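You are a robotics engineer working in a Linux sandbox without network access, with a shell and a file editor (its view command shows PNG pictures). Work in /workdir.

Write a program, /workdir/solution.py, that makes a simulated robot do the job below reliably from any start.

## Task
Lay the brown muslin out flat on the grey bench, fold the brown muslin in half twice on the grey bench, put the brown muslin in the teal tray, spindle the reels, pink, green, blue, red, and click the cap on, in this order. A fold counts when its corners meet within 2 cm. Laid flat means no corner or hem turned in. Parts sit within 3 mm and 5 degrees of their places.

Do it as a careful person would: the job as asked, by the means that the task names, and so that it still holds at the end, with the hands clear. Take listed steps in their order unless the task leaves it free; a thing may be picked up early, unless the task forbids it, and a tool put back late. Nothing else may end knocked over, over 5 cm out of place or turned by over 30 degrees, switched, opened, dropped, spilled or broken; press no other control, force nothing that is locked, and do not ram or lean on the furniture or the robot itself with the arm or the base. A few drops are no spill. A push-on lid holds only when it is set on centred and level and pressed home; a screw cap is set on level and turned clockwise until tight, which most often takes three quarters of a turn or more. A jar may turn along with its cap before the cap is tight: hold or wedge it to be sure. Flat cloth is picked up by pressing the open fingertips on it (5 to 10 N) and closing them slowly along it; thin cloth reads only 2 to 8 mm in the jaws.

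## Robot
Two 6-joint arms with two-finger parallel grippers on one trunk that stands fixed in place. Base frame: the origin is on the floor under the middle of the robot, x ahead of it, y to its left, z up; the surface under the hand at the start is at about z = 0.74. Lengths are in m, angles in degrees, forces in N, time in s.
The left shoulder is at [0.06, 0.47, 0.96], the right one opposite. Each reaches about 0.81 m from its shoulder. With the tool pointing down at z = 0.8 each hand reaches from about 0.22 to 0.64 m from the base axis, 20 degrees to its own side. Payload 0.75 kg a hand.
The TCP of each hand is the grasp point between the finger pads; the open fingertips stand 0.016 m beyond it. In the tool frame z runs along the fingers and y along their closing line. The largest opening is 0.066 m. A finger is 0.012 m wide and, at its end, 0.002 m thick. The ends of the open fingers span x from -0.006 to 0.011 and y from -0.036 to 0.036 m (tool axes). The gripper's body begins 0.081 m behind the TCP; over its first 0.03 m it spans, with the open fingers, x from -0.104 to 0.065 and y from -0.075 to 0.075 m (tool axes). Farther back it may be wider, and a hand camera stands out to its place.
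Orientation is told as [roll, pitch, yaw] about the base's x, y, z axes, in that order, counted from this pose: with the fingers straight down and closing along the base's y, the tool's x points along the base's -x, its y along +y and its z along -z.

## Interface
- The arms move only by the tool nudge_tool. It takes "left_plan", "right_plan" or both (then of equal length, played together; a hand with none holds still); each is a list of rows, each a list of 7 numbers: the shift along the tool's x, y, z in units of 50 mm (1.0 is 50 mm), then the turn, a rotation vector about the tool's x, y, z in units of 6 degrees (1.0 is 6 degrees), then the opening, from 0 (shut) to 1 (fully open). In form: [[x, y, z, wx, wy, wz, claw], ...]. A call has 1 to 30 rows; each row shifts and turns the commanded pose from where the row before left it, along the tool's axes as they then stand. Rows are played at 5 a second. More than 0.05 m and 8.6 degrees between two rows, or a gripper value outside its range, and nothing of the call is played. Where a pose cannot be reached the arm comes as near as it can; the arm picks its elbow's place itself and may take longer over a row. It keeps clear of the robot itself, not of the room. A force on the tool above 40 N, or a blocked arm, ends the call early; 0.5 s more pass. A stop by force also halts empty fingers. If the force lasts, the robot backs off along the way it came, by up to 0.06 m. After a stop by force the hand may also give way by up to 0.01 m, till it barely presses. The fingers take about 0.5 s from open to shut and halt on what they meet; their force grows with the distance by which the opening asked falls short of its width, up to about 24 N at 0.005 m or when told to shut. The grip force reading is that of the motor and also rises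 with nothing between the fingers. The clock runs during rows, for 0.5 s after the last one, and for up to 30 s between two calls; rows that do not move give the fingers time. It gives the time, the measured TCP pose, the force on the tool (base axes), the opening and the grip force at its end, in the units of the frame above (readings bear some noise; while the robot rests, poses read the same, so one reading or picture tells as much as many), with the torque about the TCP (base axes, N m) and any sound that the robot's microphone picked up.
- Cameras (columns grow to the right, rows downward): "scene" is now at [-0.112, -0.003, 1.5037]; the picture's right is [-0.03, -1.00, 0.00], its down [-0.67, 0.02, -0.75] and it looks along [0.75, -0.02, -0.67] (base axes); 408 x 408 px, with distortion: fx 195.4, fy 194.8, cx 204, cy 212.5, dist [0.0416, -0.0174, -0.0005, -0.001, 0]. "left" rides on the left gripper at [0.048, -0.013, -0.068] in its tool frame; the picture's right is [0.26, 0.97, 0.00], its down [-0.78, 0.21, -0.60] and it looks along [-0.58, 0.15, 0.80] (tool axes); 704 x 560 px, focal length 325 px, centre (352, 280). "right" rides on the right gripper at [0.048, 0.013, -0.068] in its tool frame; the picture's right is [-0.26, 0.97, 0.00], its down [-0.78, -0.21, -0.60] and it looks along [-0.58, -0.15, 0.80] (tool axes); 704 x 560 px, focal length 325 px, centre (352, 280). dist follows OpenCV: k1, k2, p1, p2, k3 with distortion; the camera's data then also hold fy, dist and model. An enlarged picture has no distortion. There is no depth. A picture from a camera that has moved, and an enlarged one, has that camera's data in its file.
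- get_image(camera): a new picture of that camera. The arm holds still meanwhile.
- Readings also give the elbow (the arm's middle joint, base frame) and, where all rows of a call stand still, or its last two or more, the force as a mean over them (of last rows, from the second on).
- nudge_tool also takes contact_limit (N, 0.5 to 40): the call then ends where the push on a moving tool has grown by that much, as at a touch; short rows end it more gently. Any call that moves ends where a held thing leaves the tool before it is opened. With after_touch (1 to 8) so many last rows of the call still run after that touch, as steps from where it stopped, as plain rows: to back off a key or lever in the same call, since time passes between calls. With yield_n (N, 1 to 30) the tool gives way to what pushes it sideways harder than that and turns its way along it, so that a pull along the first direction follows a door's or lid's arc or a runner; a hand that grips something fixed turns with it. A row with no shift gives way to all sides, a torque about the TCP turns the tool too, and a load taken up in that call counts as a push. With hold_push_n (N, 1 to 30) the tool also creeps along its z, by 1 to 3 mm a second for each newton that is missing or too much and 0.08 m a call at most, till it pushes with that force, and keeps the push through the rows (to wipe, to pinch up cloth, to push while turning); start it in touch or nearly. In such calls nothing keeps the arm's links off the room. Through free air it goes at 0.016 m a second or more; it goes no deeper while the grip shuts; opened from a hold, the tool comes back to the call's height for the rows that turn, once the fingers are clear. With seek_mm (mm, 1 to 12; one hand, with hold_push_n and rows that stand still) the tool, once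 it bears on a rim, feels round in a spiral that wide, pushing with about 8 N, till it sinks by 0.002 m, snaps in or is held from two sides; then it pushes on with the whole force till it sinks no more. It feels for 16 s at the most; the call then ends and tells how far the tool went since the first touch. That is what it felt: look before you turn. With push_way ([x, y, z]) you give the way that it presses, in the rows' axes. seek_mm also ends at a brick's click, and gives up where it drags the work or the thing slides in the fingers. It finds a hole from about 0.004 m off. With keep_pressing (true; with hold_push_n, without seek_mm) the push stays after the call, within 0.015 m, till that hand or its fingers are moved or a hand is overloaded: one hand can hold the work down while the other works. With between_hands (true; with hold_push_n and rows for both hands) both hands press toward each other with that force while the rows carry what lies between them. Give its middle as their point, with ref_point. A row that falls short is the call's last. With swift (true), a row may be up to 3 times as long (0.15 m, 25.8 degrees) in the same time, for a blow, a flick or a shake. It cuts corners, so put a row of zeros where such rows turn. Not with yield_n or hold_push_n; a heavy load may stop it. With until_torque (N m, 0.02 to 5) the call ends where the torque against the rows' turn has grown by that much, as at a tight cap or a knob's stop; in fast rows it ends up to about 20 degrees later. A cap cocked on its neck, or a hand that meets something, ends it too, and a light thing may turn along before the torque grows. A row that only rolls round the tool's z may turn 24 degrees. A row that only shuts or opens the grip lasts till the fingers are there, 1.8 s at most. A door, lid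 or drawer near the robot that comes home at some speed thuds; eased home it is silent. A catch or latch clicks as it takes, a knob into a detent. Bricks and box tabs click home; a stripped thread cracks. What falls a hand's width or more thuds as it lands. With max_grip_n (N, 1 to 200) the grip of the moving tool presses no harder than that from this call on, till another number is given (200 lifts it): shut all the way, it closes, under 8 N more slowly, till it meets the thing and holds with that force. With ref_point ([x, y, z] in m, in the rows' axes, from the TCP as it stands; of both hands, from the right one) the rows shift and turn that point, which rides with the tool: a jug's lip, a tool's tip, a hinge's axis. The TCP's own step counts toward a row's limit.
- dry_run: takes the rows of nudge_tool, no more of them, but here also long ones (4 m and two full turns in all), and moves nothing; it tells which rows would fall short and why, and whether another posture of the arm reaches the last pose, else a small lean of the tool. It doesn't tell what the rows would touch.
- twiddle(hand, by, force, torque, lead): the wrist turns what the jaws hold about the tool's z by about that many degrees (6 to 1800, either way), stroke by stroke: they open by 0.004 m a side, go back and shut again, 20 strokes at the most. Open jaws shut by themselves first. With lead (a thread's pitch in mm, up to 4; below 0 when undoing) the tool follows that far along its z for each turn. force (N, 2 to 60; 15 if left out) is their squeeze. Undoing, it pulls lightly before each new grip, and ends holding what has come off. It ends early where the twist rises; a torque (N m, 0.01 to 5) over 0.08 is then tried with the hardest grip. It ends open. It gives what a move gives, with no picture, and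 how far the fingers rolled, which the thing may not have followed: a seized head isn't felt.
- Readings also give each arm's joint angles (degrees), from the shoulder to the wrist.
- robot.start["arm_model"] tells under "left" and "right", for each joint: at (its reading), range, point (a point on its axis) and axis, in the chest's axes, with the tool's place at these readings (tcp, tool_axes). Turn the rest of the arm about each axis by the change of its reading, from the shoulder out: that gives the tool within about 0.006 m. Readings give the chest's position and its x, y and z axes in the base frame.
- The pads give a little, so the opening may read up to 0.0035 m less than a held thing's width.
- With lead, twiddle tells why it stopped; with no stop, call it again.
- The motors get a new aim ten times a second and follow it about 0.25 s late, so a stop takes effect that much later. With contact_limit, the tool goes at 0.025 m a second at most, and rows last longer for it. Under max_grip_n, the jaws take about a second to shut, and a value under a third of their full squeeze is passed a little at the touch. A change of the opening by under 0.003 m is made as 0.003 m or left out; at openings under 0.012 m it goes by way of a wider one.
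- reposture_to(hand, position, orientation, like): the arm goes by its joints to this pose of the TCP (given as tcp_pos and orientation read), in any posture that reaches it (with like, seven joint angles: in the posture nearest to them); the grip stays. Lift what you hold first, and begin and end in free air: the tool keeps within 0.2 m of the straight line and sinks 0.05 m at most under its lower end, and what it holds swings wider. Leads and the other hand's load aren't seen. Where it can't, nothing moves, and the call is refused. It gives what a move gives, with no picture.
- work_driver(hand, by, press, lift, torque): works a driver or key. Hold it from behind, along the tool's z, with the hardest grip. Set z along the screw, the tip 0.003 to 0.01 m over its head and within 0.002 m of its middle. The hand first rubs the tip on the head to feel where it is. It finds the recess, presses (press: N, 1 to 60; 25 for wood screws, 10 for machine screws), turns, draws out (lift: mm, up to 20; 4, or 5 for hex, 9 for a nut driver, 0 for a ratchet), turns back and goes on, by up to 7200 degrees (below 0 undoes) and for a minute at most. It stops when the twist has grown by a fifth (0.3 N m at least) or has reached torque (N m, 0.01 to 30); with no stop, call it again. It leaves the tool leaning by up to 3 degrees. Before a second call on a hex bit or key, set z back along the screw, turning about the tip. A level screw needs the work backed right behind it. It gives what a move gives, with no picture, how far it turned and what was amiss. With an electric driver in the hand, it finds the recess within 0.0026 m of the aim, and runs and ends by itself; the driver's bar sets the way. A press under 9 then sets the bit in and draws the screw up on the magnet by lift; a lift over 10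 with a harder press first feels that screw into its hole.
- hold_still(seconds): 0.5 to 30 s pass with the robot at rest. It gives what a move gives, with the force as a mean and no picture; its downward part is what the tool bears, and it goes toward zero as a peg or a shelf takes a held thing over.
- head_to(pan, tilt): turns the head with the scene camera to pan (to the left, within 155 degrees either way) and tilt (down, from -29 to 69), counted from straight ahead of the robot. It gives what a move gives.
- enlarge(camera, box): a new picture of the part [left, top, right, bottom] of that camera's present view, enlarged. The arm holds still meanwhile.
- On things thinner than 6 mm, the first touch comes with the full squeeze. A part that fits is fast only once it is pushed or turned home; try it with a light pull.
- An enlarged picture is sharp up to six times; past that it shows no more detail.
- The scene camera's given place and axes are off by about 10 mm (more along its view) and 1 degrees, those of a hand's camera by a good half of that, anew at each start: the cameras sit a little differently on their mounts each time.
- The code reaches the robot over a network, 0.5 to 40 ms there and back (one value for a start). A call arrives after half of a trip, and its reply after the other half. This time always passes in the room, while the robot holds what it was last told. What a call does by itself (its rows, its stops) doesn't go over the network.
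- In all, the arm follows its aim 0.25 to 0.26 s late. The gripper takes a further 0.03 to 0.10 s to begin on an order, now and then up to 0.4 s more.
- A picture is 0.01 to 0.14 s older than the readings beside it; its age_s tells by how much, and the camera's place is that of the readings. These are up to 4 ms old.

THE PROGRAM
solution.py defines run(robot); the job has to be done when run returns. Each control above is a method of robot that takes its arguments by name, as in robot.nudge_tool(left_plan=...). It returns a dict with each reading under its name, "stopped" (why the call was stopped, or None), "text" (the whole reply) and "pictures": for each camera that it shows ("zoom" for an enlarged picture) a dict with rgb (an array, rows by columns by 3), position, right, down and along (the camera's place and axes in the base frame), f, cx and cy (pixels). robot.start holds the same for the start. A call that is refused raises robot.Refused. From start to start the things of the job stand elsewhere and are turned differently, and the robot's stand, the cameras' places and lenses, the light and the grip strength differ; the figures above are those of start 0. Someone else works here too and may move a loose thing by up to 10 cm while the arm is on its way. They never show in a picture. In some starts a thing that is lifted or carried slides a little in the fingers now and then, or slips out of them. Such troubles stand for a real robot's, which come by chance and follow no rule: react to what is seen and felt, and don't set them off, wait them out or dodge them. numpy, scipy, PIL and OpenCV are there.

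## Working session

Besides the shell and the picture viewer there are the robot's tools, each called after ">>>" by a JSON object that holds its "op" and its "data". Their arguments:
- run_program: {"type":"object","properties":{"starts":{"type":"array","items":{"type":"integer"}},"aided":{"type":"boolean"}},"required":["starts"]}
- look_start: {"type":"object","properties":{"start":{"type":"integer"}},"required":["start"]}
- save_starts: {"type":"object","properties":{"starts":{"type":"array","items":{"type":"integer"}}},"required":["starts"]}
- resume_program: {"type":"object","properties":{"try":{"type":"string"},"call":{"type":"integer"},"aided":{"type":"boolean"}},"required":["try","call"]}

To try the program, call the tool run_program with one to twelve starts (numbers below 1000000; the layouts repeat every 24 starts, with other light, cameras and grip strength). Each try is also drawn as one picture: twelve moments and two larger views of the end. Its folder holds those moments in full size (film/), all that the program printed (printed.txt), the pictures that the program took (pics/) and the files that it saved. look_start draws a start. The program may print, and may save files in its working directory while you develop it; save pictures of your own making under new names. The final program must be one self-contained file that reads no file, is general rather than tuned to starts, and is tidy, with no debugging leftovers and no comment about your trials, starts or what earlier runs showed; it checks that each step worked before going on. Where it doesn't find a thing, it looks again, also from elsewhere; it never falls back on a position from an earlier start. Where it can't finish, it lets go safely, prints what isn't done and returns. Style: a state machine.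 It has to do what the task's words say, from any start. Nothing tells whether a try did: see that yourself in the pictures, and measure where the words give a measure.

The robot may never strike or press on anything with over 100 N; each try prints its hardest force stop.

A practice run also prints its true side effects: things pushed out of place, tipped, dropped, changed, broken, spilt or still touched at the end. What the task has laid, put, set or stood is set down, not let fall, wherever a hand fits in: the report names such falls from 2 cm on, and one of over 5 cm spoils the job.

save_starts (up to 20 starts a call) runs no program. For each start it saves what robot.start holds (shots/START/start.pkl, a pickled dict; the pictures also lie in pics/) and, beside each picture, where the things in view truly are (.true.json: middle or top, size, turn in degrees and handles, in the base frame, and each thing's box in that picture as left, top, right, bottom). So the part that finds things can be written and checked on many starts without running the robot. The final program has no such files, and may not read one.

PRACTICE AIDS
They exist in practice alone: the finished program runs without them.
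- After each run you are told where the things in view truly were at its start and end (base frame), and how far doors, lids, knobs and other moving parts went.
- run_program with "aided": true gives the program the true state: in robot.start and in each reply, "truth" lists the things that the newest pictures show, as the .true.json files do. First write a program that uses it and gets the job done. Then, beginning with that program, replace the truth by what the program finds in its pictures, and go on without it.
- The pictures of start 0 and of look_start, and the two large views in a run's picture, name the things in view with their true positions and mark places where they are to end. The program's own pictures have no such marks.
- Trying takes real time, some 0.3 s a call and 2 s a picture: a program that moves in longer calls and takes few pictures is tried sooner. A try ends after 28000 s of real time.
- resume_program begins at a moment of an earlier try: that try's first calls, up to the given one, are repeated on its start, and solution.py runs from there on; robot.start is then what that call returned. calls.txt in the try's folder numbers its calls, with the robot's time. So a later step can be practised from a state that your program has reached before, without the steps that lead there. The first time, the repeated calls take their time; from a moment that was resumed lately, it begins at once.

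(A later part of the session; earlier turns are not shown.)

```bash
cd /workdir && ls && wc -l src/*.py && cat dev/t43.py && cat src/y_job.py
```

```text
build.py
dev
m
pics
runs
shots
show
shown
solution.py
src
start0
view
   315 src/a_geometry.py
   143 src/b_rig.py
   335 src/c_vision.py
   250 src/d_calibration.py
    73 src/e_handling.py
   123 src/f_parts.py
   500 src/g_muslin.py
   344 src/h_spindle.py
   184 src/y_job.py
     6 src/z_run.py
  2273 total
START=int(os.getcwd().split('start')[-1].split('_')[0]) if 'start' in os.getcwd() else 0
def STOP(job,t):
    if START>=24 and job.state=='move_tray_aside': job.state='find_spindle'
    return t>420 or job.state=='fold_twice'


# ---------------------------------------------------------------- the job

class Job:
    """The state machine. Each state does or checks one step, and names the state that follows."""

    # State: how often it may be entered, the state that follows trouble in it, and the first step that is not done in it.
    STATES = {"survey": (3, "survey", 0), "move_tray_aside": (50, "move_tray_aside", 0), "spread": (30, "spread", 0),
              "fold_once": (8, "spread", 1), "fold_twice": (8, "spread", 1), "fetch_tray": (16, "fetch_tray", 2),
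              "stow": (8, "check_tray", 2), "check_tray": (12, "check_tray", 2), "move_tray_back": (6, "move_tray_back", 3),
              "find_spindle": (4, "find_spindle", 4), "thread_reel": (24, "check_reel", 4), "check_reel": (30, "check_reel", 4),
              "put_cap_on": (14, "check_cap", 5), "check_cap": (18, "check_cap", 5)}
    STEPS = ("laying the muslin flat", "folding it twice", "putting it in the tray", "putting the tray back",
             "spindling the reels", "clicking the cap on")

    def __init__(self, robot):
        self.rig = Rig(robot)
        self.state, self.visits = "survey", dict.fromkeys(self.STATES, 0)
        self.muslin = self.spindle = self.tray = self.tray_home = None
        self.trouble, self.taken_off = None, False

    def step(self):
        state = self.state
        most, fallback, _ = self.STATES[state]
        self.visits[state] += 1
        if self.visits[state] > most:
            self.give_up()
            return
        try:
            self.state = getattr(self, state)()
        except Trouble as trouble:
            log('TROUBLE', state, trouble)  #D
            self.state, self.trouble = fallback, trouble
            self.let_go()

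    def let_go(self):
        """Set down what the hands hold and take them away, as far as that can be done."""
        actions = [self.spindle.set_down] if self.spindle and self.spindle.in_hand else [self.muslin.put_down] if self.muslin else []
        for action in actions + [lambda: withdraw(self.rig)]:
            with contextlib.suppress(Trouble):
                action()

    def give_up(self):
        self.let_go()
        print(f"Gave up in '{self.state}' ({self.trouble}). Not done:", "; ".join(self.STEPS[self.STATES[self.state][2]:]))
        self.state = "done"

    # -- getting ready

    def survey(self):
        rig = self.rig
        rig.call("head_to", pan=0, tilt=48)
        rig.move(PARKED, opening={h: FULL_OPENING for h in HANDS})
        rig.scene = View(rig.call("get_image", camera="scene")["pictures"]["scene"])
        survey = Survey(rig)
        survey.take_pictures()
        agreement = survey.solve()
        log(agreement, survey.board, survey.tray, survey.bench)  #D
        rig.scene = rig.scene.moved(rig.scene.place + rig.scene_error[:3], turn(rig.scene_error[3:]) @ rig.scene.axes)
        rig.board = self.board = survey.board  #D
        front, right = survey.bench[0], survey.board[1] + 0.17
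        self.spindle = Spindle(rig, survey.board, front, guess_spindle(survey.shots[1]["view"], survey.board),
                               {name: hole - UP * REEL_HEIGHT / 2 for name, hole in survey.holes.items()})
        self.muslin = Muslin(rig, front, right, self.spindle.posts())
        return "move_tray_aside"

    def tray_is_at(self, place):
        zone = at_height([[0.2, -0.1], [0.2, 0.75], [0.75, 0.2]], BENCH_Z)
        self.tray = find_tray(self.rig.scene_view(zone))
        log('  tray', f3(self.tray), 'true', f3(gauge(self, TRUTH['teal tray']['centre'])) if TRUTH else '')  #D
        return norm((self.tray - place)[:2]) < 0.012 and abs(self.tray[2] - place[2]) < 6

    def move_tray_aside(self):
        """The tray stands where the muslin is to lie, so it is slid out of the way for a while."""
        aside = np.array([self.muslin.front + 0.135, self.muslin.right + 0.67, 0.0])
        if self.tray_is_at(aside):
            return "spread"
        tray, rest, sheet = self.tray, aside[1] - self.tray[1], self.muslin.see()
        if np.abs((sheet.edge - tray[:2]) @ turn(UP * np.radians(tray[2]))[:2, :2]).max(1).min() < TRAY_SIZE / 2 + 0.006 \
                and not self.taken_off:
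            self.muslin.take_off(sheet, tray)
            self.taken_off = True
            return "move_tray_aside"
        self.taken_off = False
        slide_tray(self.rig, tray, [np.array([aside[0], tray[1] + share * rest, turned * tray[2]])
                                    for share, turned in ((0.12, 0.5), (0.33, 0.0), (1.0, 0.0))])
        self.tray_home = tray if self.tray_home is None else self.tray_home
        return "move_tray_aside"

    # -- the muslin

    def spread(self):
        sheet = self.muslin.see()
        if self.muslin.lies_ready(sheet):
            return "fold_once"
        self.trouble = "the muslin does not lie flat"
        self.muslin.open_further(sheet)
        return "move_tray_aside"

    def fold_once(self):
        sheet = self.muslin.see()
        if not self.muslin.lies_ready(sheet):
            raise Trouble("the muslin no longer lies flat")
        self.muslin.fold_once(sheet)
        return "fold_twice"

    def fold_twice(self):
        sheet = self.muslin.see()
        if not self.muslin.is_folded(sheet, 1):
            raise Trouble("the corners of the first fold do not meet")
        self.muslin.fold_twice(sheet)
        return "fetch_tray"

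    def fetch_tray(self):
        """Both hands reach the tray only close beside the folded muslin."""
        sheet = self.muslin.see()
        if not self.muslin.is_folded(sheet, 2):
            self.trouble = "the corners of the second fold do not meet"
            return "move_tray_aside"
        beside = np.array([TRAY_WITHIN_REACH, sheet.edge[:, 1].max() + TRAY_SIZE / 2 + 0.01, 0.0])
        if self.tray_is_at(beside):
            return "stow"
        slide_tray(self.rig, self.tray, [beside])
        return "fetch_tray"

    def stow(self):
        self.muslin.lay_in_tray(self.muslin.see(), self.tray)
        return "check_tray"

    def check_tray(self):
        self.tray_is_at(self.tray)
        try:
            sheet = self.muslin.see_in_tray(self.tray)
        except Trouble:
            return "fetch_tray"
        if self.muslin.is_folded(sheet, 2):
            return "move_tray_back"
        self.trouble = "the muslin does not lie folded in the tray"
        return "move_tray_aside"

    def move_tray_back(self):
        if self.tray_is_at(self.tray_home):
            log('home', f3(tcorners(self.rig)) if TRUTH else '')  #D
            return "find_spindle"
        slide_tray(self.rig, self.tray, [self.tray_home])
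        return "move_tray_back"

    # -- the reels and the cap

    def next_reel(self):
        return list(REEL_RADIUS)[len(self.spindle.threaded)]

    def find_spindle(self):
        self.spindle.see_tip()
        return "thread_reel"

    def thread_reel(self):
        if not self.spindle.pick_up(self.next_reel()):
            self.spindle.set_down()
            return "thread_reel"
        self.spindle.thread()
        return "check_reel"

    def check_reel(self):
        name = self.next_reel()
        if self.spindle.is_threaded(name):
            self.spindle.threaded.append(name)
            self.spindle.places.pop(name, None)
        return "put_cap_on" if len(self.spindle.threaded) == len(REEL_RADIUS) else "thread_reel"

    def put_cap_on(self):
        if not self.spindle.pick_up("cap"):
            self.spindle.set_down()
            return "put_cap_on"
        self.spindle.click_on()
        self.clicked = True  #D
        return "check_cap"

    def check_cap(self):
        if not getattr(self, 'clicked', False): return "put_cap_on"  #D
        for slant, far in ((42, 0.16), (14, 0.125)): self.spindle.look_at(self.spindle.tip, slant, far, (0,))  #D
        park(self.rig)
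        return "done"
```

```bash
cd /workdir && cat src/h_spindle.py src/f_parts.py
```

```text
# ---------------------------------------------------------------- the spindle

PAD = np.array([0.003, 0.0, 0.009])     # middle of the part of the fingers that grips, tool frame
ABOVE_ROD = BOARD_Z + SPINDLE_HEIGHT + 0.026
SETTING_LEANS = (-33.0, 40.0)           # how far the hand can lean back and forward when it sets a part down
Pick = namedtuple("Pick", "place axes opening")


def resting_lean(name, upright_lean):
    """For a part that stands upright in a hand of that lean: how it can be set down nearest to upright.

    Gives the quarter turns that it then is from upright, the hand's lean, and the rest that the part tips by itself."""
    options = []
    for quarters in (0, 1, -1, 2):
        wanted = wrap(upright_lean + 90 * quarters)
        lean = np.clip(wanted, *SETTING_LEANS)
        options.append((abs(wanted - lean) > 28, abs(quarters) % (4 if name == "cap" else 2), abs(wanted - lean), lean))
    _, quarters, rest, lean = min(options)
    return quarters, lean, rest


def upright_lean(axis_in_hand):
    return heading([-axis_in_hand[2], -axis_in_hand[0]])


class Spindle:
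    """Threading the reels on the spindle and clicking its cap on, with the right hand."""

    def __init__(self, rig, board, front, foot, places):
        self.rig, self.arm, self.board, self.front = rig, rig.arms["right"], board, front
        self.tip = at_height(foot, BOARD_Z + SPINDLE_HEIGHT)
        self.places = places        # where the loose parts were last seen
        self.threaded = []
        self.in_hand = None         # name and lie in the tool frame

    # -- the room for the hand

    def seat(self, reels):
        """The height of the top of the foot with so many reels on it."""
        return self.tip[2] - SPINDLE_HEIGHT + SPINDLE_FOOT_HEIGHT + reels * REEL_HEIGHT

    def posts(self, but=None):
        posts = [(*self.tip[:2], ROD_RADIUS, self.tip[2]), (*self.tip[:2], SPINDLE_FOOT_RADIUS, self.seat(0))]
        posts += [(*self.tip[:2], PARTS[name].radius, self.seat(k + 1)) for k, name in enumerate(self.threaded)]
        return posts + [(*place[:2], PARTS[name].radius + 0.002, place[2] + PARTS[name].height / 2 + 0.004)
                        for name, place in self.places.items() if name != but]

    def floor(self, points):
        """The height of the board or the bench under the points."""
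        local = (np.asarray(points)[..., :2] - self.board[:2]) @ np.array([toward(self.board[2]), perp(toward(self.board[2]))]).T
        return np.where(np.all(np.abs(local) < BOARD_SIZE / 2 + 0.002, -1), BOARD_Z, BENCH_Z)

    def lift_needed(self, pose, opening):
        """How far the hand has to rise from that pose to be clear of the board and the bench."""
        fingers, body = (pose[0] + points @ pose[1].T for points in hand_points("right", opening))
        return max(0.0, np.max(self.floor(fingers) + 0.002 - fingers[:, 2]), np.max(self.floor(body) + 0.008 - body[:, 2]))

    def go(self, pose, **options):
        """Travel above the rod's height; the wrist unwinds first where the short way round would pass its stop."""
        here, now = self.rig.pose("right")
        wound = [wrap(yaw_of(axes) - self.arm.heading_to(place)) for place, axes in ((here, now), pose)]
        if abs(wound[0] - wound[1]) > 130:
            middle = (here + pose[0]) / 2
            travel(self.rig, {"right": reachable_pose(self.rig, "right", at_height(middle, max(middle[2], ABOVE_ROD)),
                                                      pointing(self.arm.heading_to(middle)))}, ABOVE_ROD, **options)
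        travel(self.rig, {"right": pose}, ABOVE_ROD, **options)

    # -- looking

    def look_at(self, point, slant, far, turns):
        """A picture of the point from that far, at that slant to the fingers."""
        ahead = self.arm.heading_to(point)
        local = self.arm.mount[0] * (1, 0, 1) + far * np.array([-np.sin(np.radians(slant)), 0.0, np.cos(np.radians(slant))])
        for lean, turned in itertools.product((0, 12, 24, 36, -12), turns):
            axes = pointing(ahead + turned, lean, ahead)
            pose = point - axes @ local, axes
            if self.arm.spare(*pose) > 1 and clearance("right", pose, FULL_OPENING, self.posts()) > 0.012:
                self.go(pose, opening={"right": FULL_OPENING}, step=0.045)
                return self.look()
        raise Trouble("the hand cannot look there")

    def look(self):
        view = self.rig.look("right")
        save(f'r{self.rig.ncall:03d}', view)  #D
        return view

    def guess(self, view, name, near):
        """The patches in that view that may be the loose part."""
        hidden = np.zeros(view.rgb.shape[:2], np.uint8)
        if name == "cap" and view.depth(self.tip) > 0.02:
            rod = Part("brown", 0.0, 0.0, ((self.seat(len(self.threaded)) - self.tip[2], 0.006), (0.003, 0.006)), ())
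            hidden = filled(hidden, view.project(silhouette(view, rod, Lie(self.tip, UP))[0]))
        return [find for find in guess_part(view, PARTS[name], near, hidden) if find[1][0] > self.front - 0.015]

    def note_others(self, view, name):
        for other in self.places.keys() - {name, "cap"}:
            for _, spot in self.guess(view, other, self.places[other])[:1]:
                if norm(spot - self.places[other]) > 0.03:
                    self.places[other] = spot

    def locate(self, name):
        """How the loose part lies, and the pictures that tell so. It is sought where it was, and then all round the board."""
        last = self.places.get(name, at_height(self.board, BOARD_Z + 0.01))
        lookouts = [np.array([self.front + x, self.board[1] + y, last[2]]) for x in (0.06, 0.2, 0.34) for y in (-0.18, 0.0, 0.18)]
        tried = []
        for lookout in [last] * (name in self.places) + sorted(lookouts, key=lambda lookout: norm(lookout - last)):
            with contextlib.suppress(Trouble):
                view = self.look_at(lookout, 12, 0.21, (0, 45, -45, 90, -90))
                for _, spot in self.guess(view, name, last)[:3]:
                    if all(norm(spot - other) > 0.025 for other in tried):
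                        tried.append(spot)
                        found = self.measure(name, spot, view if norm(spot - lookout) < 0.03 else None)
                        if found:
                            self.places[name] = found[0].centre
                            return found
        raise Trouble(f"the {name} part is not in sight")

    def measure(self, name, spot, first):
        part = PARTS[name]
        first = first or self.look_at(spot, 12, 0.21, (0, 45, -45, 90, -90))
        self.note_others(first, name)
        for _, spot in self.guess(first, name, spot)[:1]:
            for turns in ((50, 90, 20), (-50, -90, -20)):
                views = [first, self.look_at(spot, 40, 0.26, turns)]
                finds = [self.guess(view, name, spot)[:1] for view in views]
                centre, miss = triangulate(views, [find[0][0] for find in finds]) if all(finds) else (None, 1.0)
                lie = find_lie(views, part, centre) if miss < 0.008 and BENCH_Z < centre[2] < BENCH_Z + 0.06 else None
                if lie:
                    return self.orient_cap(lie, views) if name == "cap" else (lie, views)
        return None

    def orient_cap(self, lie, views):
        """The cap's axis is to point from its hole to its top."""
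        cap = PARTS["cap"]
        if abs(lie.axis[2]) < 0.7:
            along = wrap(heading(lie.axis) - self.arm.heading_to(lie.centre), 180)
            other = (along - 180 * np.sign(along),) * (abs(along) > 50)
            views = views + [self.look_at(lie.centre, 45, 0.25, (along, *other, 0.6 * along, 0))]
        view = max(views, key=lambda view: abs(facing(view, lie, 1e-6)))
        sense = np.sign(facing(view, lie, 1e-6)) * (-1 if shows_hole(view, cap, lie) else 1)
        return fit_part(views, cap, Lie(lie.centre, sense * lie.axis), LOOSE, reaches=(0.002,))[0], views

    def see_tip(self):
        """Measure where the rod ends; gives the pictures."""
        for _ in range(2):
            views = [self.look_at(self.tip, slant, far, (0,)) for slant, far in ((42, 0.16), (14, 0.125))]
            lie, agreement = fit_part(views, ROD_END, Lie(self.tip - 0.01 * UP, UP), UPRIGHT, reaches=(0.014, 0.007, 0.003))
            log('   tip', f3(lie.centre + 0.01 * UP, 4), f3(agreement, 2))  #D
            if agreement > 0.4:
                self.tip = lie.centre + 0.01 * UP
                return views
            park(self.rig)
            self.tip = at_height(guess_spindle(self.rig.scene_view(at_height(self.board, BOARD_Z), 0.2), self.board), self.tip[2])
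        raise Trouble("the end of the spindle is not in sight")

    def see_in_hand(self):
        """Measure how the part sits in the jaws."""
        name, held = self.in_hand
        place, axes = self.rig.pose("right")
        lie, agreement = fit_part([self.look()], PARTS[name], Lie(place + axes @ held.centre, axes @ held.axis), GRIPPED, axes,
                                  (0.012, 0.006, 0.003))
        self.in_hand = name, Lie(axes.T @ (lie.centre - place), axes.T @ lie.axis)
        log('   in hand', f3(self.in_hand[1].centre * 1000, 1), f3(self.in_hand[1].axis), f3(agreement, 2), 'was', f3(held.centre * 1000, 1))  #D
        if agreement < 0.4:
            raise Trouble(f"the {name} part does not sit in the jaws")

    def is_threaded(self, name):
        """Whether that reel lies on the spindle, on top of those before it."""
        place = at_height(self.tip, self.seat(len(self.threaded)) + REEL_HEIGHT / 2)
        views = self.see_tip()
        if not all(sample(part_mask(view, PARTS[name]), view.project(circles_of(Lie(place, UP), [(0.011, 0.015)], 16)[0])[:, None])
                   .mean() > 0.6 for view in views):
            return False
        lie, agreement = fit_part(views, PARTS[name], Lie(place, UP), LOOSE)
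        log('   threaded', name, f3((lie.centre - place) * 1000, 1), f3(angle_between(lie.axis, UP), 1), f3(agreement, 2))  #D
        return norm((lie.centre - self.tip)[:2]) < 0.004 and abs(lie.centre[2] - place[2]) < 0.005

    # -- picking up and setting down

    @staticmethod
    def pick_at(name, lie, axes):
        """The hand round the part, its pads a little below the top of one that stands and at the middle of one that lies."""
        part, standing = PARTS[name], abs(lie.axis[2]) > 0.7
        up = lie.axis * np.sign(lie.axis[2]) if standing else UP
        axes = turn_onto(UP, up) @ axes
        place = lie.centre + up * standing * (part.height / 2 - 0.0065) - axes @ PAD
        return Pick(place, axes, min(2 * part.radius + 0.012, FULL_OPENING))

    def plan_pick(self, name, lie):
        """The best grip on the part, and whether it can go on the spindle as it then sits in the jaws."""
        ahead, standing = self.arm.heading_to(lie.centre), abs(lie.axis[2]) > 0.7
        turns = [(turned, 0) for turned in range(-120, 121, 15)] if standing else [
            (wrap(heading(lie.axis) + way + askew - ahead), askew) for way in (0, 180) for askew in (0, 18, -18)]
        options = []
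        for (turned, askew), lean, roll in itertools.product(turns, (-30, -20, -10, 0, 10, 20, 30, 38), (0, 10, -10, 20, -20)):
            pick = self.pick_at(name, lie, pointing(ahead + turned, lean) @ turn([np.radians(roll), 0.0, 0.0]))
            upright = upright_lean(pick.axes.T @ lie.axis * (1 if name == "cap" or lie.axis[2] > 0 else -1))
            quarters, _, rest = resting_lean(name, upright)
            ready = abs(upright) < 5 and roll == 0 if name == "cap" else -12 < upright < 32
            strain = abs(turned) / 90 + abs(askew) / 6 + abs(roll) / (2 if standing else 5) + abs(lean) / 15
            options.append((strain + (not ready) * (8 + 8 * quarters + rest / 8), ready, pick))
        best = None
        for cost, ready, pick in sorted(options, key=lambda option: option[0]):
            if best and cost > best[0]:
                break
            rise = self.lift_needed(pick[:2], pick.opening)
            poses = [(pick.place + rise * UP + back, pick.axes) for back in (0.0, -0.03 * pick.axes[:, 2], 0.05 * UP)]
            if rise < 0.005 and all(self.arm.spare(*pose) > 1 for pose in poses):
                room = min(clearance("right", pose, pick.opening, self.posts(name)) for pose in poses)
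                cost += 600 * rise + 400 * max(0.012 - room, 0.0)
                if room > 0.002 and (best is None or cost < best[0]):
                    best = cost, pick._replace(place=poses[0][0]), ready
        if best is None:
            raise Trouble(f"the {name} part is out of reach")
        return best[1:]

    def holds(self, name):
        return abs(self.rig.opening("right") - 2 * PARTS[name].radius + 0.001) < 0.004

    def pick_up(self, name):
        """Find the part and lift it; tells whether it can go on the spindle as it sits in the jaws."""
        rig = self.rig
        lie, views = self.locate(name)
        pick, ready = self.plan_pick(name, lie)
        log('  pick', name, 'yaw', round(yaw_of(pick.axes)), 'lean', round(lean_of(pick.axes)), ready)  #D
        above = -(PARTS[name].radius * (abs(lie.axis[2]) < 0.7) + 0.026) * pick.axes[:, 2]
        self.go((pick.place + above, pick.axes), opening={"right": pick.opening})
        seen, agreement = fit_part([self.look()], PARTS[name], lie, np.r_[0.002, 0.002, 0.001, np.radians([1.5] * 3)],
                                   reaches=(0.005, 0.002))
        log('   hover', f3((seen.centre - lie.centre) * 1000, 1), f3(agreement, 2))  #D
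        if agreement < 0.4:
            raise Trouble(f"the {name} part is no longer where it was seen")
        place = pick.place + seen.centre - lie.centre
        stopped = (rig.move({"right": (place + 0.75 * above, pick.axes)}, within=0.0015)
                   or rig.move({"right": (place, pick.axes)}, within=0.002, step=0.008))
        if stopped or norm(rig.pose("right")[0] - place) > 0.004:
            raise Trouble(f"the fingers did not get round the {name} part")
        rig.set_jaws({"right": 0.0}, rows=3)
        log('   gripped', st(rig, 'right'))  #D
        if not self.holds(name):
            raise Trouble(f"the fingers missed the {name} part")
        place, axes = rig.pose("right")
        sense = 1 if name == "cap" or seen.axis[2] > 0 else -1
        self.in_hand = name, Lie(axes.T @ (seen.centre - place) * (1, 0, 1), unit(axes.T @ seen.axis * (sense, 0, sense)))
        self.carry([(place + 0.045 * UP, axes)], step=0.015)
        return ready

    def carry(self, route, within=None, **options):
        name = self.in_hand[0]
        stopped = self.rig.follow({"right": route}, **options) or self.rig.correct({"right": route[-1]}, within)
        if not self.holds(name):
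            self.in_hand = None
            raise Trouble(f"the {name} part slipped out of the fingers")
        if stopped:
            raise Trouble(f"the hand was stopped with the {name} part")

    def let_go(self, rise):
        """Open the jaws and draw the hand up."""
        rig, (name, _) = self.rig, self.in_hand
        self.in_hand = None
        rig.set_jaws({"right": min(2 * PARTS[name].radius + 0.016, FULL_OPENING)}, rows=2)
        place, axes = rig.pose("right")
        rig.move({"right": (place + rise * UP, axes)}, step=0.02)

    def set_down(self):
        """Set the part down on a free place, turned as far toward upright as the hand can."""
        rig, (name, held) = self.rig, self.in_hand
        part, lean = PARTS[name], resting_lean(name, upright_lean(held.axis))[1]
        others = [self.tip] + [place for other, place in self.places.items() if other != name]
        spots = [np.array([self.front + x, self.board[1] + y]) for x, y in ((0.12, 0.15), (0.12, 0.19), (0.12, 0.0), (0.18, -0.16))]
        spot = max(spots, key=lambda spot: min(0.14, *(norm(spot - other[:2]) for other in others)))
        options = []
        for turned in (-90, 90):
            axes = pointing(self.arm.heading_to(spot) + turned, lean)
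            lowest = circles_of(Lie(np.zeros(3), axes @ held.axis), part.rims, 24)[0][:, 2].min()
            place = at_height(spot, self.floor(spot) - lowest) - axes @ held.centre
            place = place + UP * self.lift_needed((place, axes), 2 * part.radius + 0.016)
            room = clearance("right", (place, axes), 2 * part.radius + 0.016, self.posts(name))
            options.append((min(room, 0.01) - abs(wrap(yaw_of(axes) - yaw_of(rig.pose("right")[1]))) / 1e5, place, axes))
        _, place, axes = max(options, key=lambda option: option[0])
        self.go((place + 0.03 * UP, axes))
        self.carry([(place, axes)], within=0.002, step=0.008)
        log('   set down', name, 'lean', round(lean), st(rig, 'right'))  #D
        self.places[name] = at_height(spot, self.floor(spot) + part.height / 2)
        self.let_go(0.05)

    # -- putting parts on the spindle

    def pose_on_axis(self, bottom):
        """The hand's pose with the part upright over the spindle and its lower end at that height."""
        name, held = self.in_hand
        axes = pointing(self.arm.heading_to(self.tip))
        axes = turn_onto(axes @ held.axis, UP) @ axes
        return at_height(self.tip, bottom + PARTS[name].height / 2) - axes @ held.centre, axes

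    def bottom(self):
        """The height of the lower end of the part in the hand."""
        (name, held), (place, axes) = self.in_hand, self.rig.pose("right")
        return (place + axes @ held.centre)[2] - PARTS[name].height / 2

    def bring_over_tip(self):
        (here, now), (place, axes) = self.rig.pose("right"), self.pose_on_axis(self.tip[2] + 0.016)
        away = (here - place)[:2]
        beside = at_height(place[:2] + min(norm(away), 0.1) * unit(away), place[2])
        self.carry([reachable_pose(self.rig, "right", beside + now @ FINGERTIP, pointing(yaw_of(now))), (place, axes)])
        self.see_in_hand()
        self.carry([self.pose_on_axis(self.tip[2] + 0.004)], within=0.0007, step=0.008)
        log('   over', f3((self.rig.pose('right')[0] - self.pose_on_axis(self.tip[2] + 0.004)[0]) * 1000, 1))  #D

    def feel_in(self, force):
        """Press down, feeling round for the rod's end."""
        rig = self.rig
        rig.set_jaws({"right": 0.0}, rows=4, seek_mm=4, **pushing_down(rig, "right", force))
        rig.aim["right"], rig.lead["right"] = read_pose(rig.reading, "right"), np.zeros(6)
        log('   felt', f3((self.bottom() - self.tip[2]) * 1000, 1), st(rig, 'right'), rig.reading['text'][:400].replace('\n', ' | '), rig.reading.get('sound'))  #D

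    def thread(self):
        """Lower the reel in the hand down the rod until it rests on those before it."""
        for _ in range(3):
            self.bring_over_tip()
            self.carry([self.pose_on_axis(self.tip[2] - 0.009)], step=0.004)
            log('   entered', f3((self.bottom() - self.tip[2]) * 1000, 1), st(self.rig, 'right'))  #D
            if self.bottom() > self.tip[2] - 0.005:
                self.feel_in(6)
            if self.bottom() < self.tip[2] - 0.005:
                break
            self.carry([self.pose_on_axis(self.tip[2] + 0.016)])
        else:
            raise Trouble("the reel does not go on the rod")
        seat = self.seat(len(self.threaded))
        self.carry([self.pose_on_axis(seat + 0.006)], step=0.012)
        self.see_in_hand()
        self.carry([self.pose_on_axis(seat)], within=0.002, step=0.005)
        log('   seated', f3((self.bottom() - seat) * 1000, 1), st(self.rig, 'right'))  #D
        self.let_go(self.tip[2] + 0.015 - self.rig.tip("right")[2])

    def click_on(self):
        self.bring_over_tip()
        self.feel_in(25)
        self.see_in_hand()
        log('   cap bottom', f3((self.bottom() - self.tip[2]) * 1000, 1))  #D
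        self.let_go(0.04)


# ---------------------------------------------------------------- seeing the round parts

# A part that is round about its axis. Its outline and the sharp circles on its ends are given as (height, radius).
Part = namedtuple("Part", "colour radius height rims circles")
Lie = namedtuple("Lie", "centre axis")


def reel(colour, radius, half=REEL_HEIGHT / 2):
    rims = (-half, radius), (half, radius)
    return Part(colour, radius, REEL_HEIGHT, rims, rims + ((-half, REEL_BORE), (half, REEL_BORE)))


PARTS = {colour: reel(colour, radius) for colour, radius in REEL_RADIUS.items()}
PARTS["cap"] = Part("brown", CAP_RADIUS, CAP_HEIGHT, ((-0.0085, CAP_RADIUS), (0.0045, CAP_RADIUS), (0.0074, 0.0098), (0.0085, 0.007)),
                    ((-0.0085, CAP_RADIUS), (-0.0085, CAP_BORE)))
ROD_END = Part("brown", ROD_RADIUS, 0.02, ((-0.01, ROD_RADIUS), (0.01, ROD_RADIUS)), ((0.01, ROD_RADIUS),))
# How far a fit may stray from its first guess, as shifts and turns: on the bench, in the jaws (tool axes), and upright.
LOOSE = np.r_[0.02, 0.02, 0.01, np.radians([15, 15, 15])]
GRIPPED = np.r_[0.01, 0.001, 0.01, np.radians([1, 10, 1])]
UPRIGHT = np.r_[0.01, 0.01, 0.003, np.radians([0.1, 0.1, 0.1])]


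def circles_of(lie, circles, count):
    points, tangents = zip(*(circle_edges(lie.centre + height * lie.axis, lie.axis, radius, count) for height, radius in circles))
    return np.concatenate(points), np.concatenate(tangents)


def silhouette(view, part, lie, count=48):
    """Points of the part along its outline in that view, and the outline's directions there."""
    points = circles_of(lie, part.rims, 48)[0]
    hull = cv2.convexHull(np.float32(view.project(points)), clockwise=True, returnPoints=False)[:, 0]
    points = points[np.r_[hull, hull[0]]]
    run = np.r_[0, np.cumsum(np.linalg.norm(np.diff(view.project(points), axis=0), axis=1))]
    before, here, after = (np.stack([np.interp((np.arange(count) + shift) % count, run / run[-1] * count, points[:, k])
                                     for k in range(3)], -1) for shift in (-0.3, 0.0, 0.3))
    return here, unit(after - before)


def facing(view, lie, height):
    """How squarely the camera faces the end of a part at that height; below 0 it faces the other end."""
    return np.sign(height) * lie.axis @ unit(view.place - lie.centre - height * lie.axis)


def part_mask(view, part):
    return closed(opened(colour_mask(hsv_of(view.rgb, view.grey), part.colour), 1), 2)


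def guess_part(view, part, near, hidden=0):
    """The patches that have the part's colour and size as (pixel, rough place), the likeliest first."""
    mask = part_mask(view, part) & (hidden == 0)
    for contour in cv2.findContours(mask, cv2.RETR_EXTERNAL, cv2.CHAIN_APPROX_SIMPLE)[0]:
        cv2.fillPoly(mask, [contour], 1)
    finds = []
    for _, area, centre in blobs(opened(mask, int(np.clip(0.45 * part.radius * view.focal[0] / view.depth(near), 1, 9))), 20):
        spot = view.on_level(centre, BOARD_Z + part.height / 2 - 0.002)
        if view.ray(centre)[2] < -0.3 and on_bench(spot):
            share = area / cv2.contourArea(np.float32(view.project(silhouette(view, part, Lie(spot, UP))[0])))
            if 0.45 < share < 1.7:
                finds.append((abs(np.log(share)) + 3 * norm(spot - near), centre, spot))
    return [find[1:] for find in sorted(finds, key=lambda find: find[0])]


def fit_part(views, part, guess, spread, axes=np.eye(3), reaches=(0.008, 0.004, 0.002)):
    """How the part lies, by its edges in the views, and what share of them agree in the view where fewest do."""
    masks = [cv2.GaussianBlur(np.float32(part_mask(view, part)), (0, 0), 1.0) for view in views]

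    def moved(points, x):
        return guess.centre + axes @ x[:3] + (points - guess.centre) @ turn(axes @ x[3:]).T

    x, lie = np.zeros(6), guess
    for reach in (*reaches, None, None):
        seen = []
        for view, mask in zip(views, masks):
            points, tangents = silhouette(view, part, lie)
            if reach:
                pixels = max(reach * view.focal[0] / view.depth(lie.centre), 3)
                uv, across, found = find_edges(view, points, tangents, pixels, None, mask, np.ones(len(points), bool))
            else:
                circles = [circle for circle in part.circles if facing(view, lie, circle[0]) > 0.3]
                if circles:
                    points, tangents = (np.concatenate(pair) for pair in zip((points, tangents), circles_of(lie, circles, 24)))
                uv, across, found = find_edges(view, points, tangents, 3)
            seen.append((view, guess.centre + (points - lie.centre) @ turn(axes @ x[3:]), uv, across, found))

        def misses(x):
            return [np.sum((view.project(moved(points, x)) - uv) * across, 1)[found] for view, points, uv, across, found in seen]

        scale = 0.6 + 400 * (reach or 0.0)
        x = least_squares(lambda x: np.r_[np.arcsinh(np.concatenate(misses(x)) / scale), x / spread], x, x_scale=spread,
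                          max_nfev=10).x
        lie = Lie(guess.centre + axes @ x[:3], turn(axes @ x[3:]) @ guess.axis)
    return lie, min(np.sum(np.abs(miss) < 1.3) / len(found) for miss, (*_, found) in zip(misses(x), seen))


def overlap(views, part, lie):
    """How well the part's outline matches the patch of its colour, from 0 to 1."""
    shares = []
    for view in views:
        mask, edge = part_mask(view, part), view.project(silhouette(view, part, lie)[0])
        inside, around = (filled(mask, edge.mean(0) + grow * (edge - edge.mean(0))) for grow in (1.0, 1.4))
        shares.append(np.sum(inside & mask) / max(np.sum(inside | (mask & around)), 1))
    return np.mean(shares)


def shows_hole(view, part, lie):
    """Whether the end of the part that faces the camera has a hole in it."""
    height = part.height / 2 * np.sign(facing(view, lie, 1e-6))
    grey = np.float32(view.rgb).mean(2)
    middle, ring = (sample(grey, view.project(circles_of(lie, [(height, r) for r in radii], 16)[0])[:, None])
                    for radii in ((0.0008, 0.0018), (0.006,)))
    return np.median(middle) < 0.72 * np.median(ring)


def find_lie(views, part, centre):
    """How a part lies whose middle is about there, on an end or on its side; None if it doesn't look like that part."""
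    ways = [at_height(toward(yaw), 0.0) for yaw in range(0, 180, 30)]
    ways = [UP] + sorted(ways, key=lambda way: -overlap(views, part, Lie(centre, way)))[:2]
    fits = [fit_part(views, part, Lie(centre, way), LOOSE) for way in ways]
    lie, agreement, match = max(((*fit, overlap(views, part, fit[0])) for fit in fits), key=lambda fit: fit[1] + 3 * fit[2])
    log('   lie', f3(lie.centre, 4), f3(lie.axis, 2), f3(agreement, 2), f3(match, 2))  #D
    return lie if agreement > 0.45 and match > 0.7 else None
```

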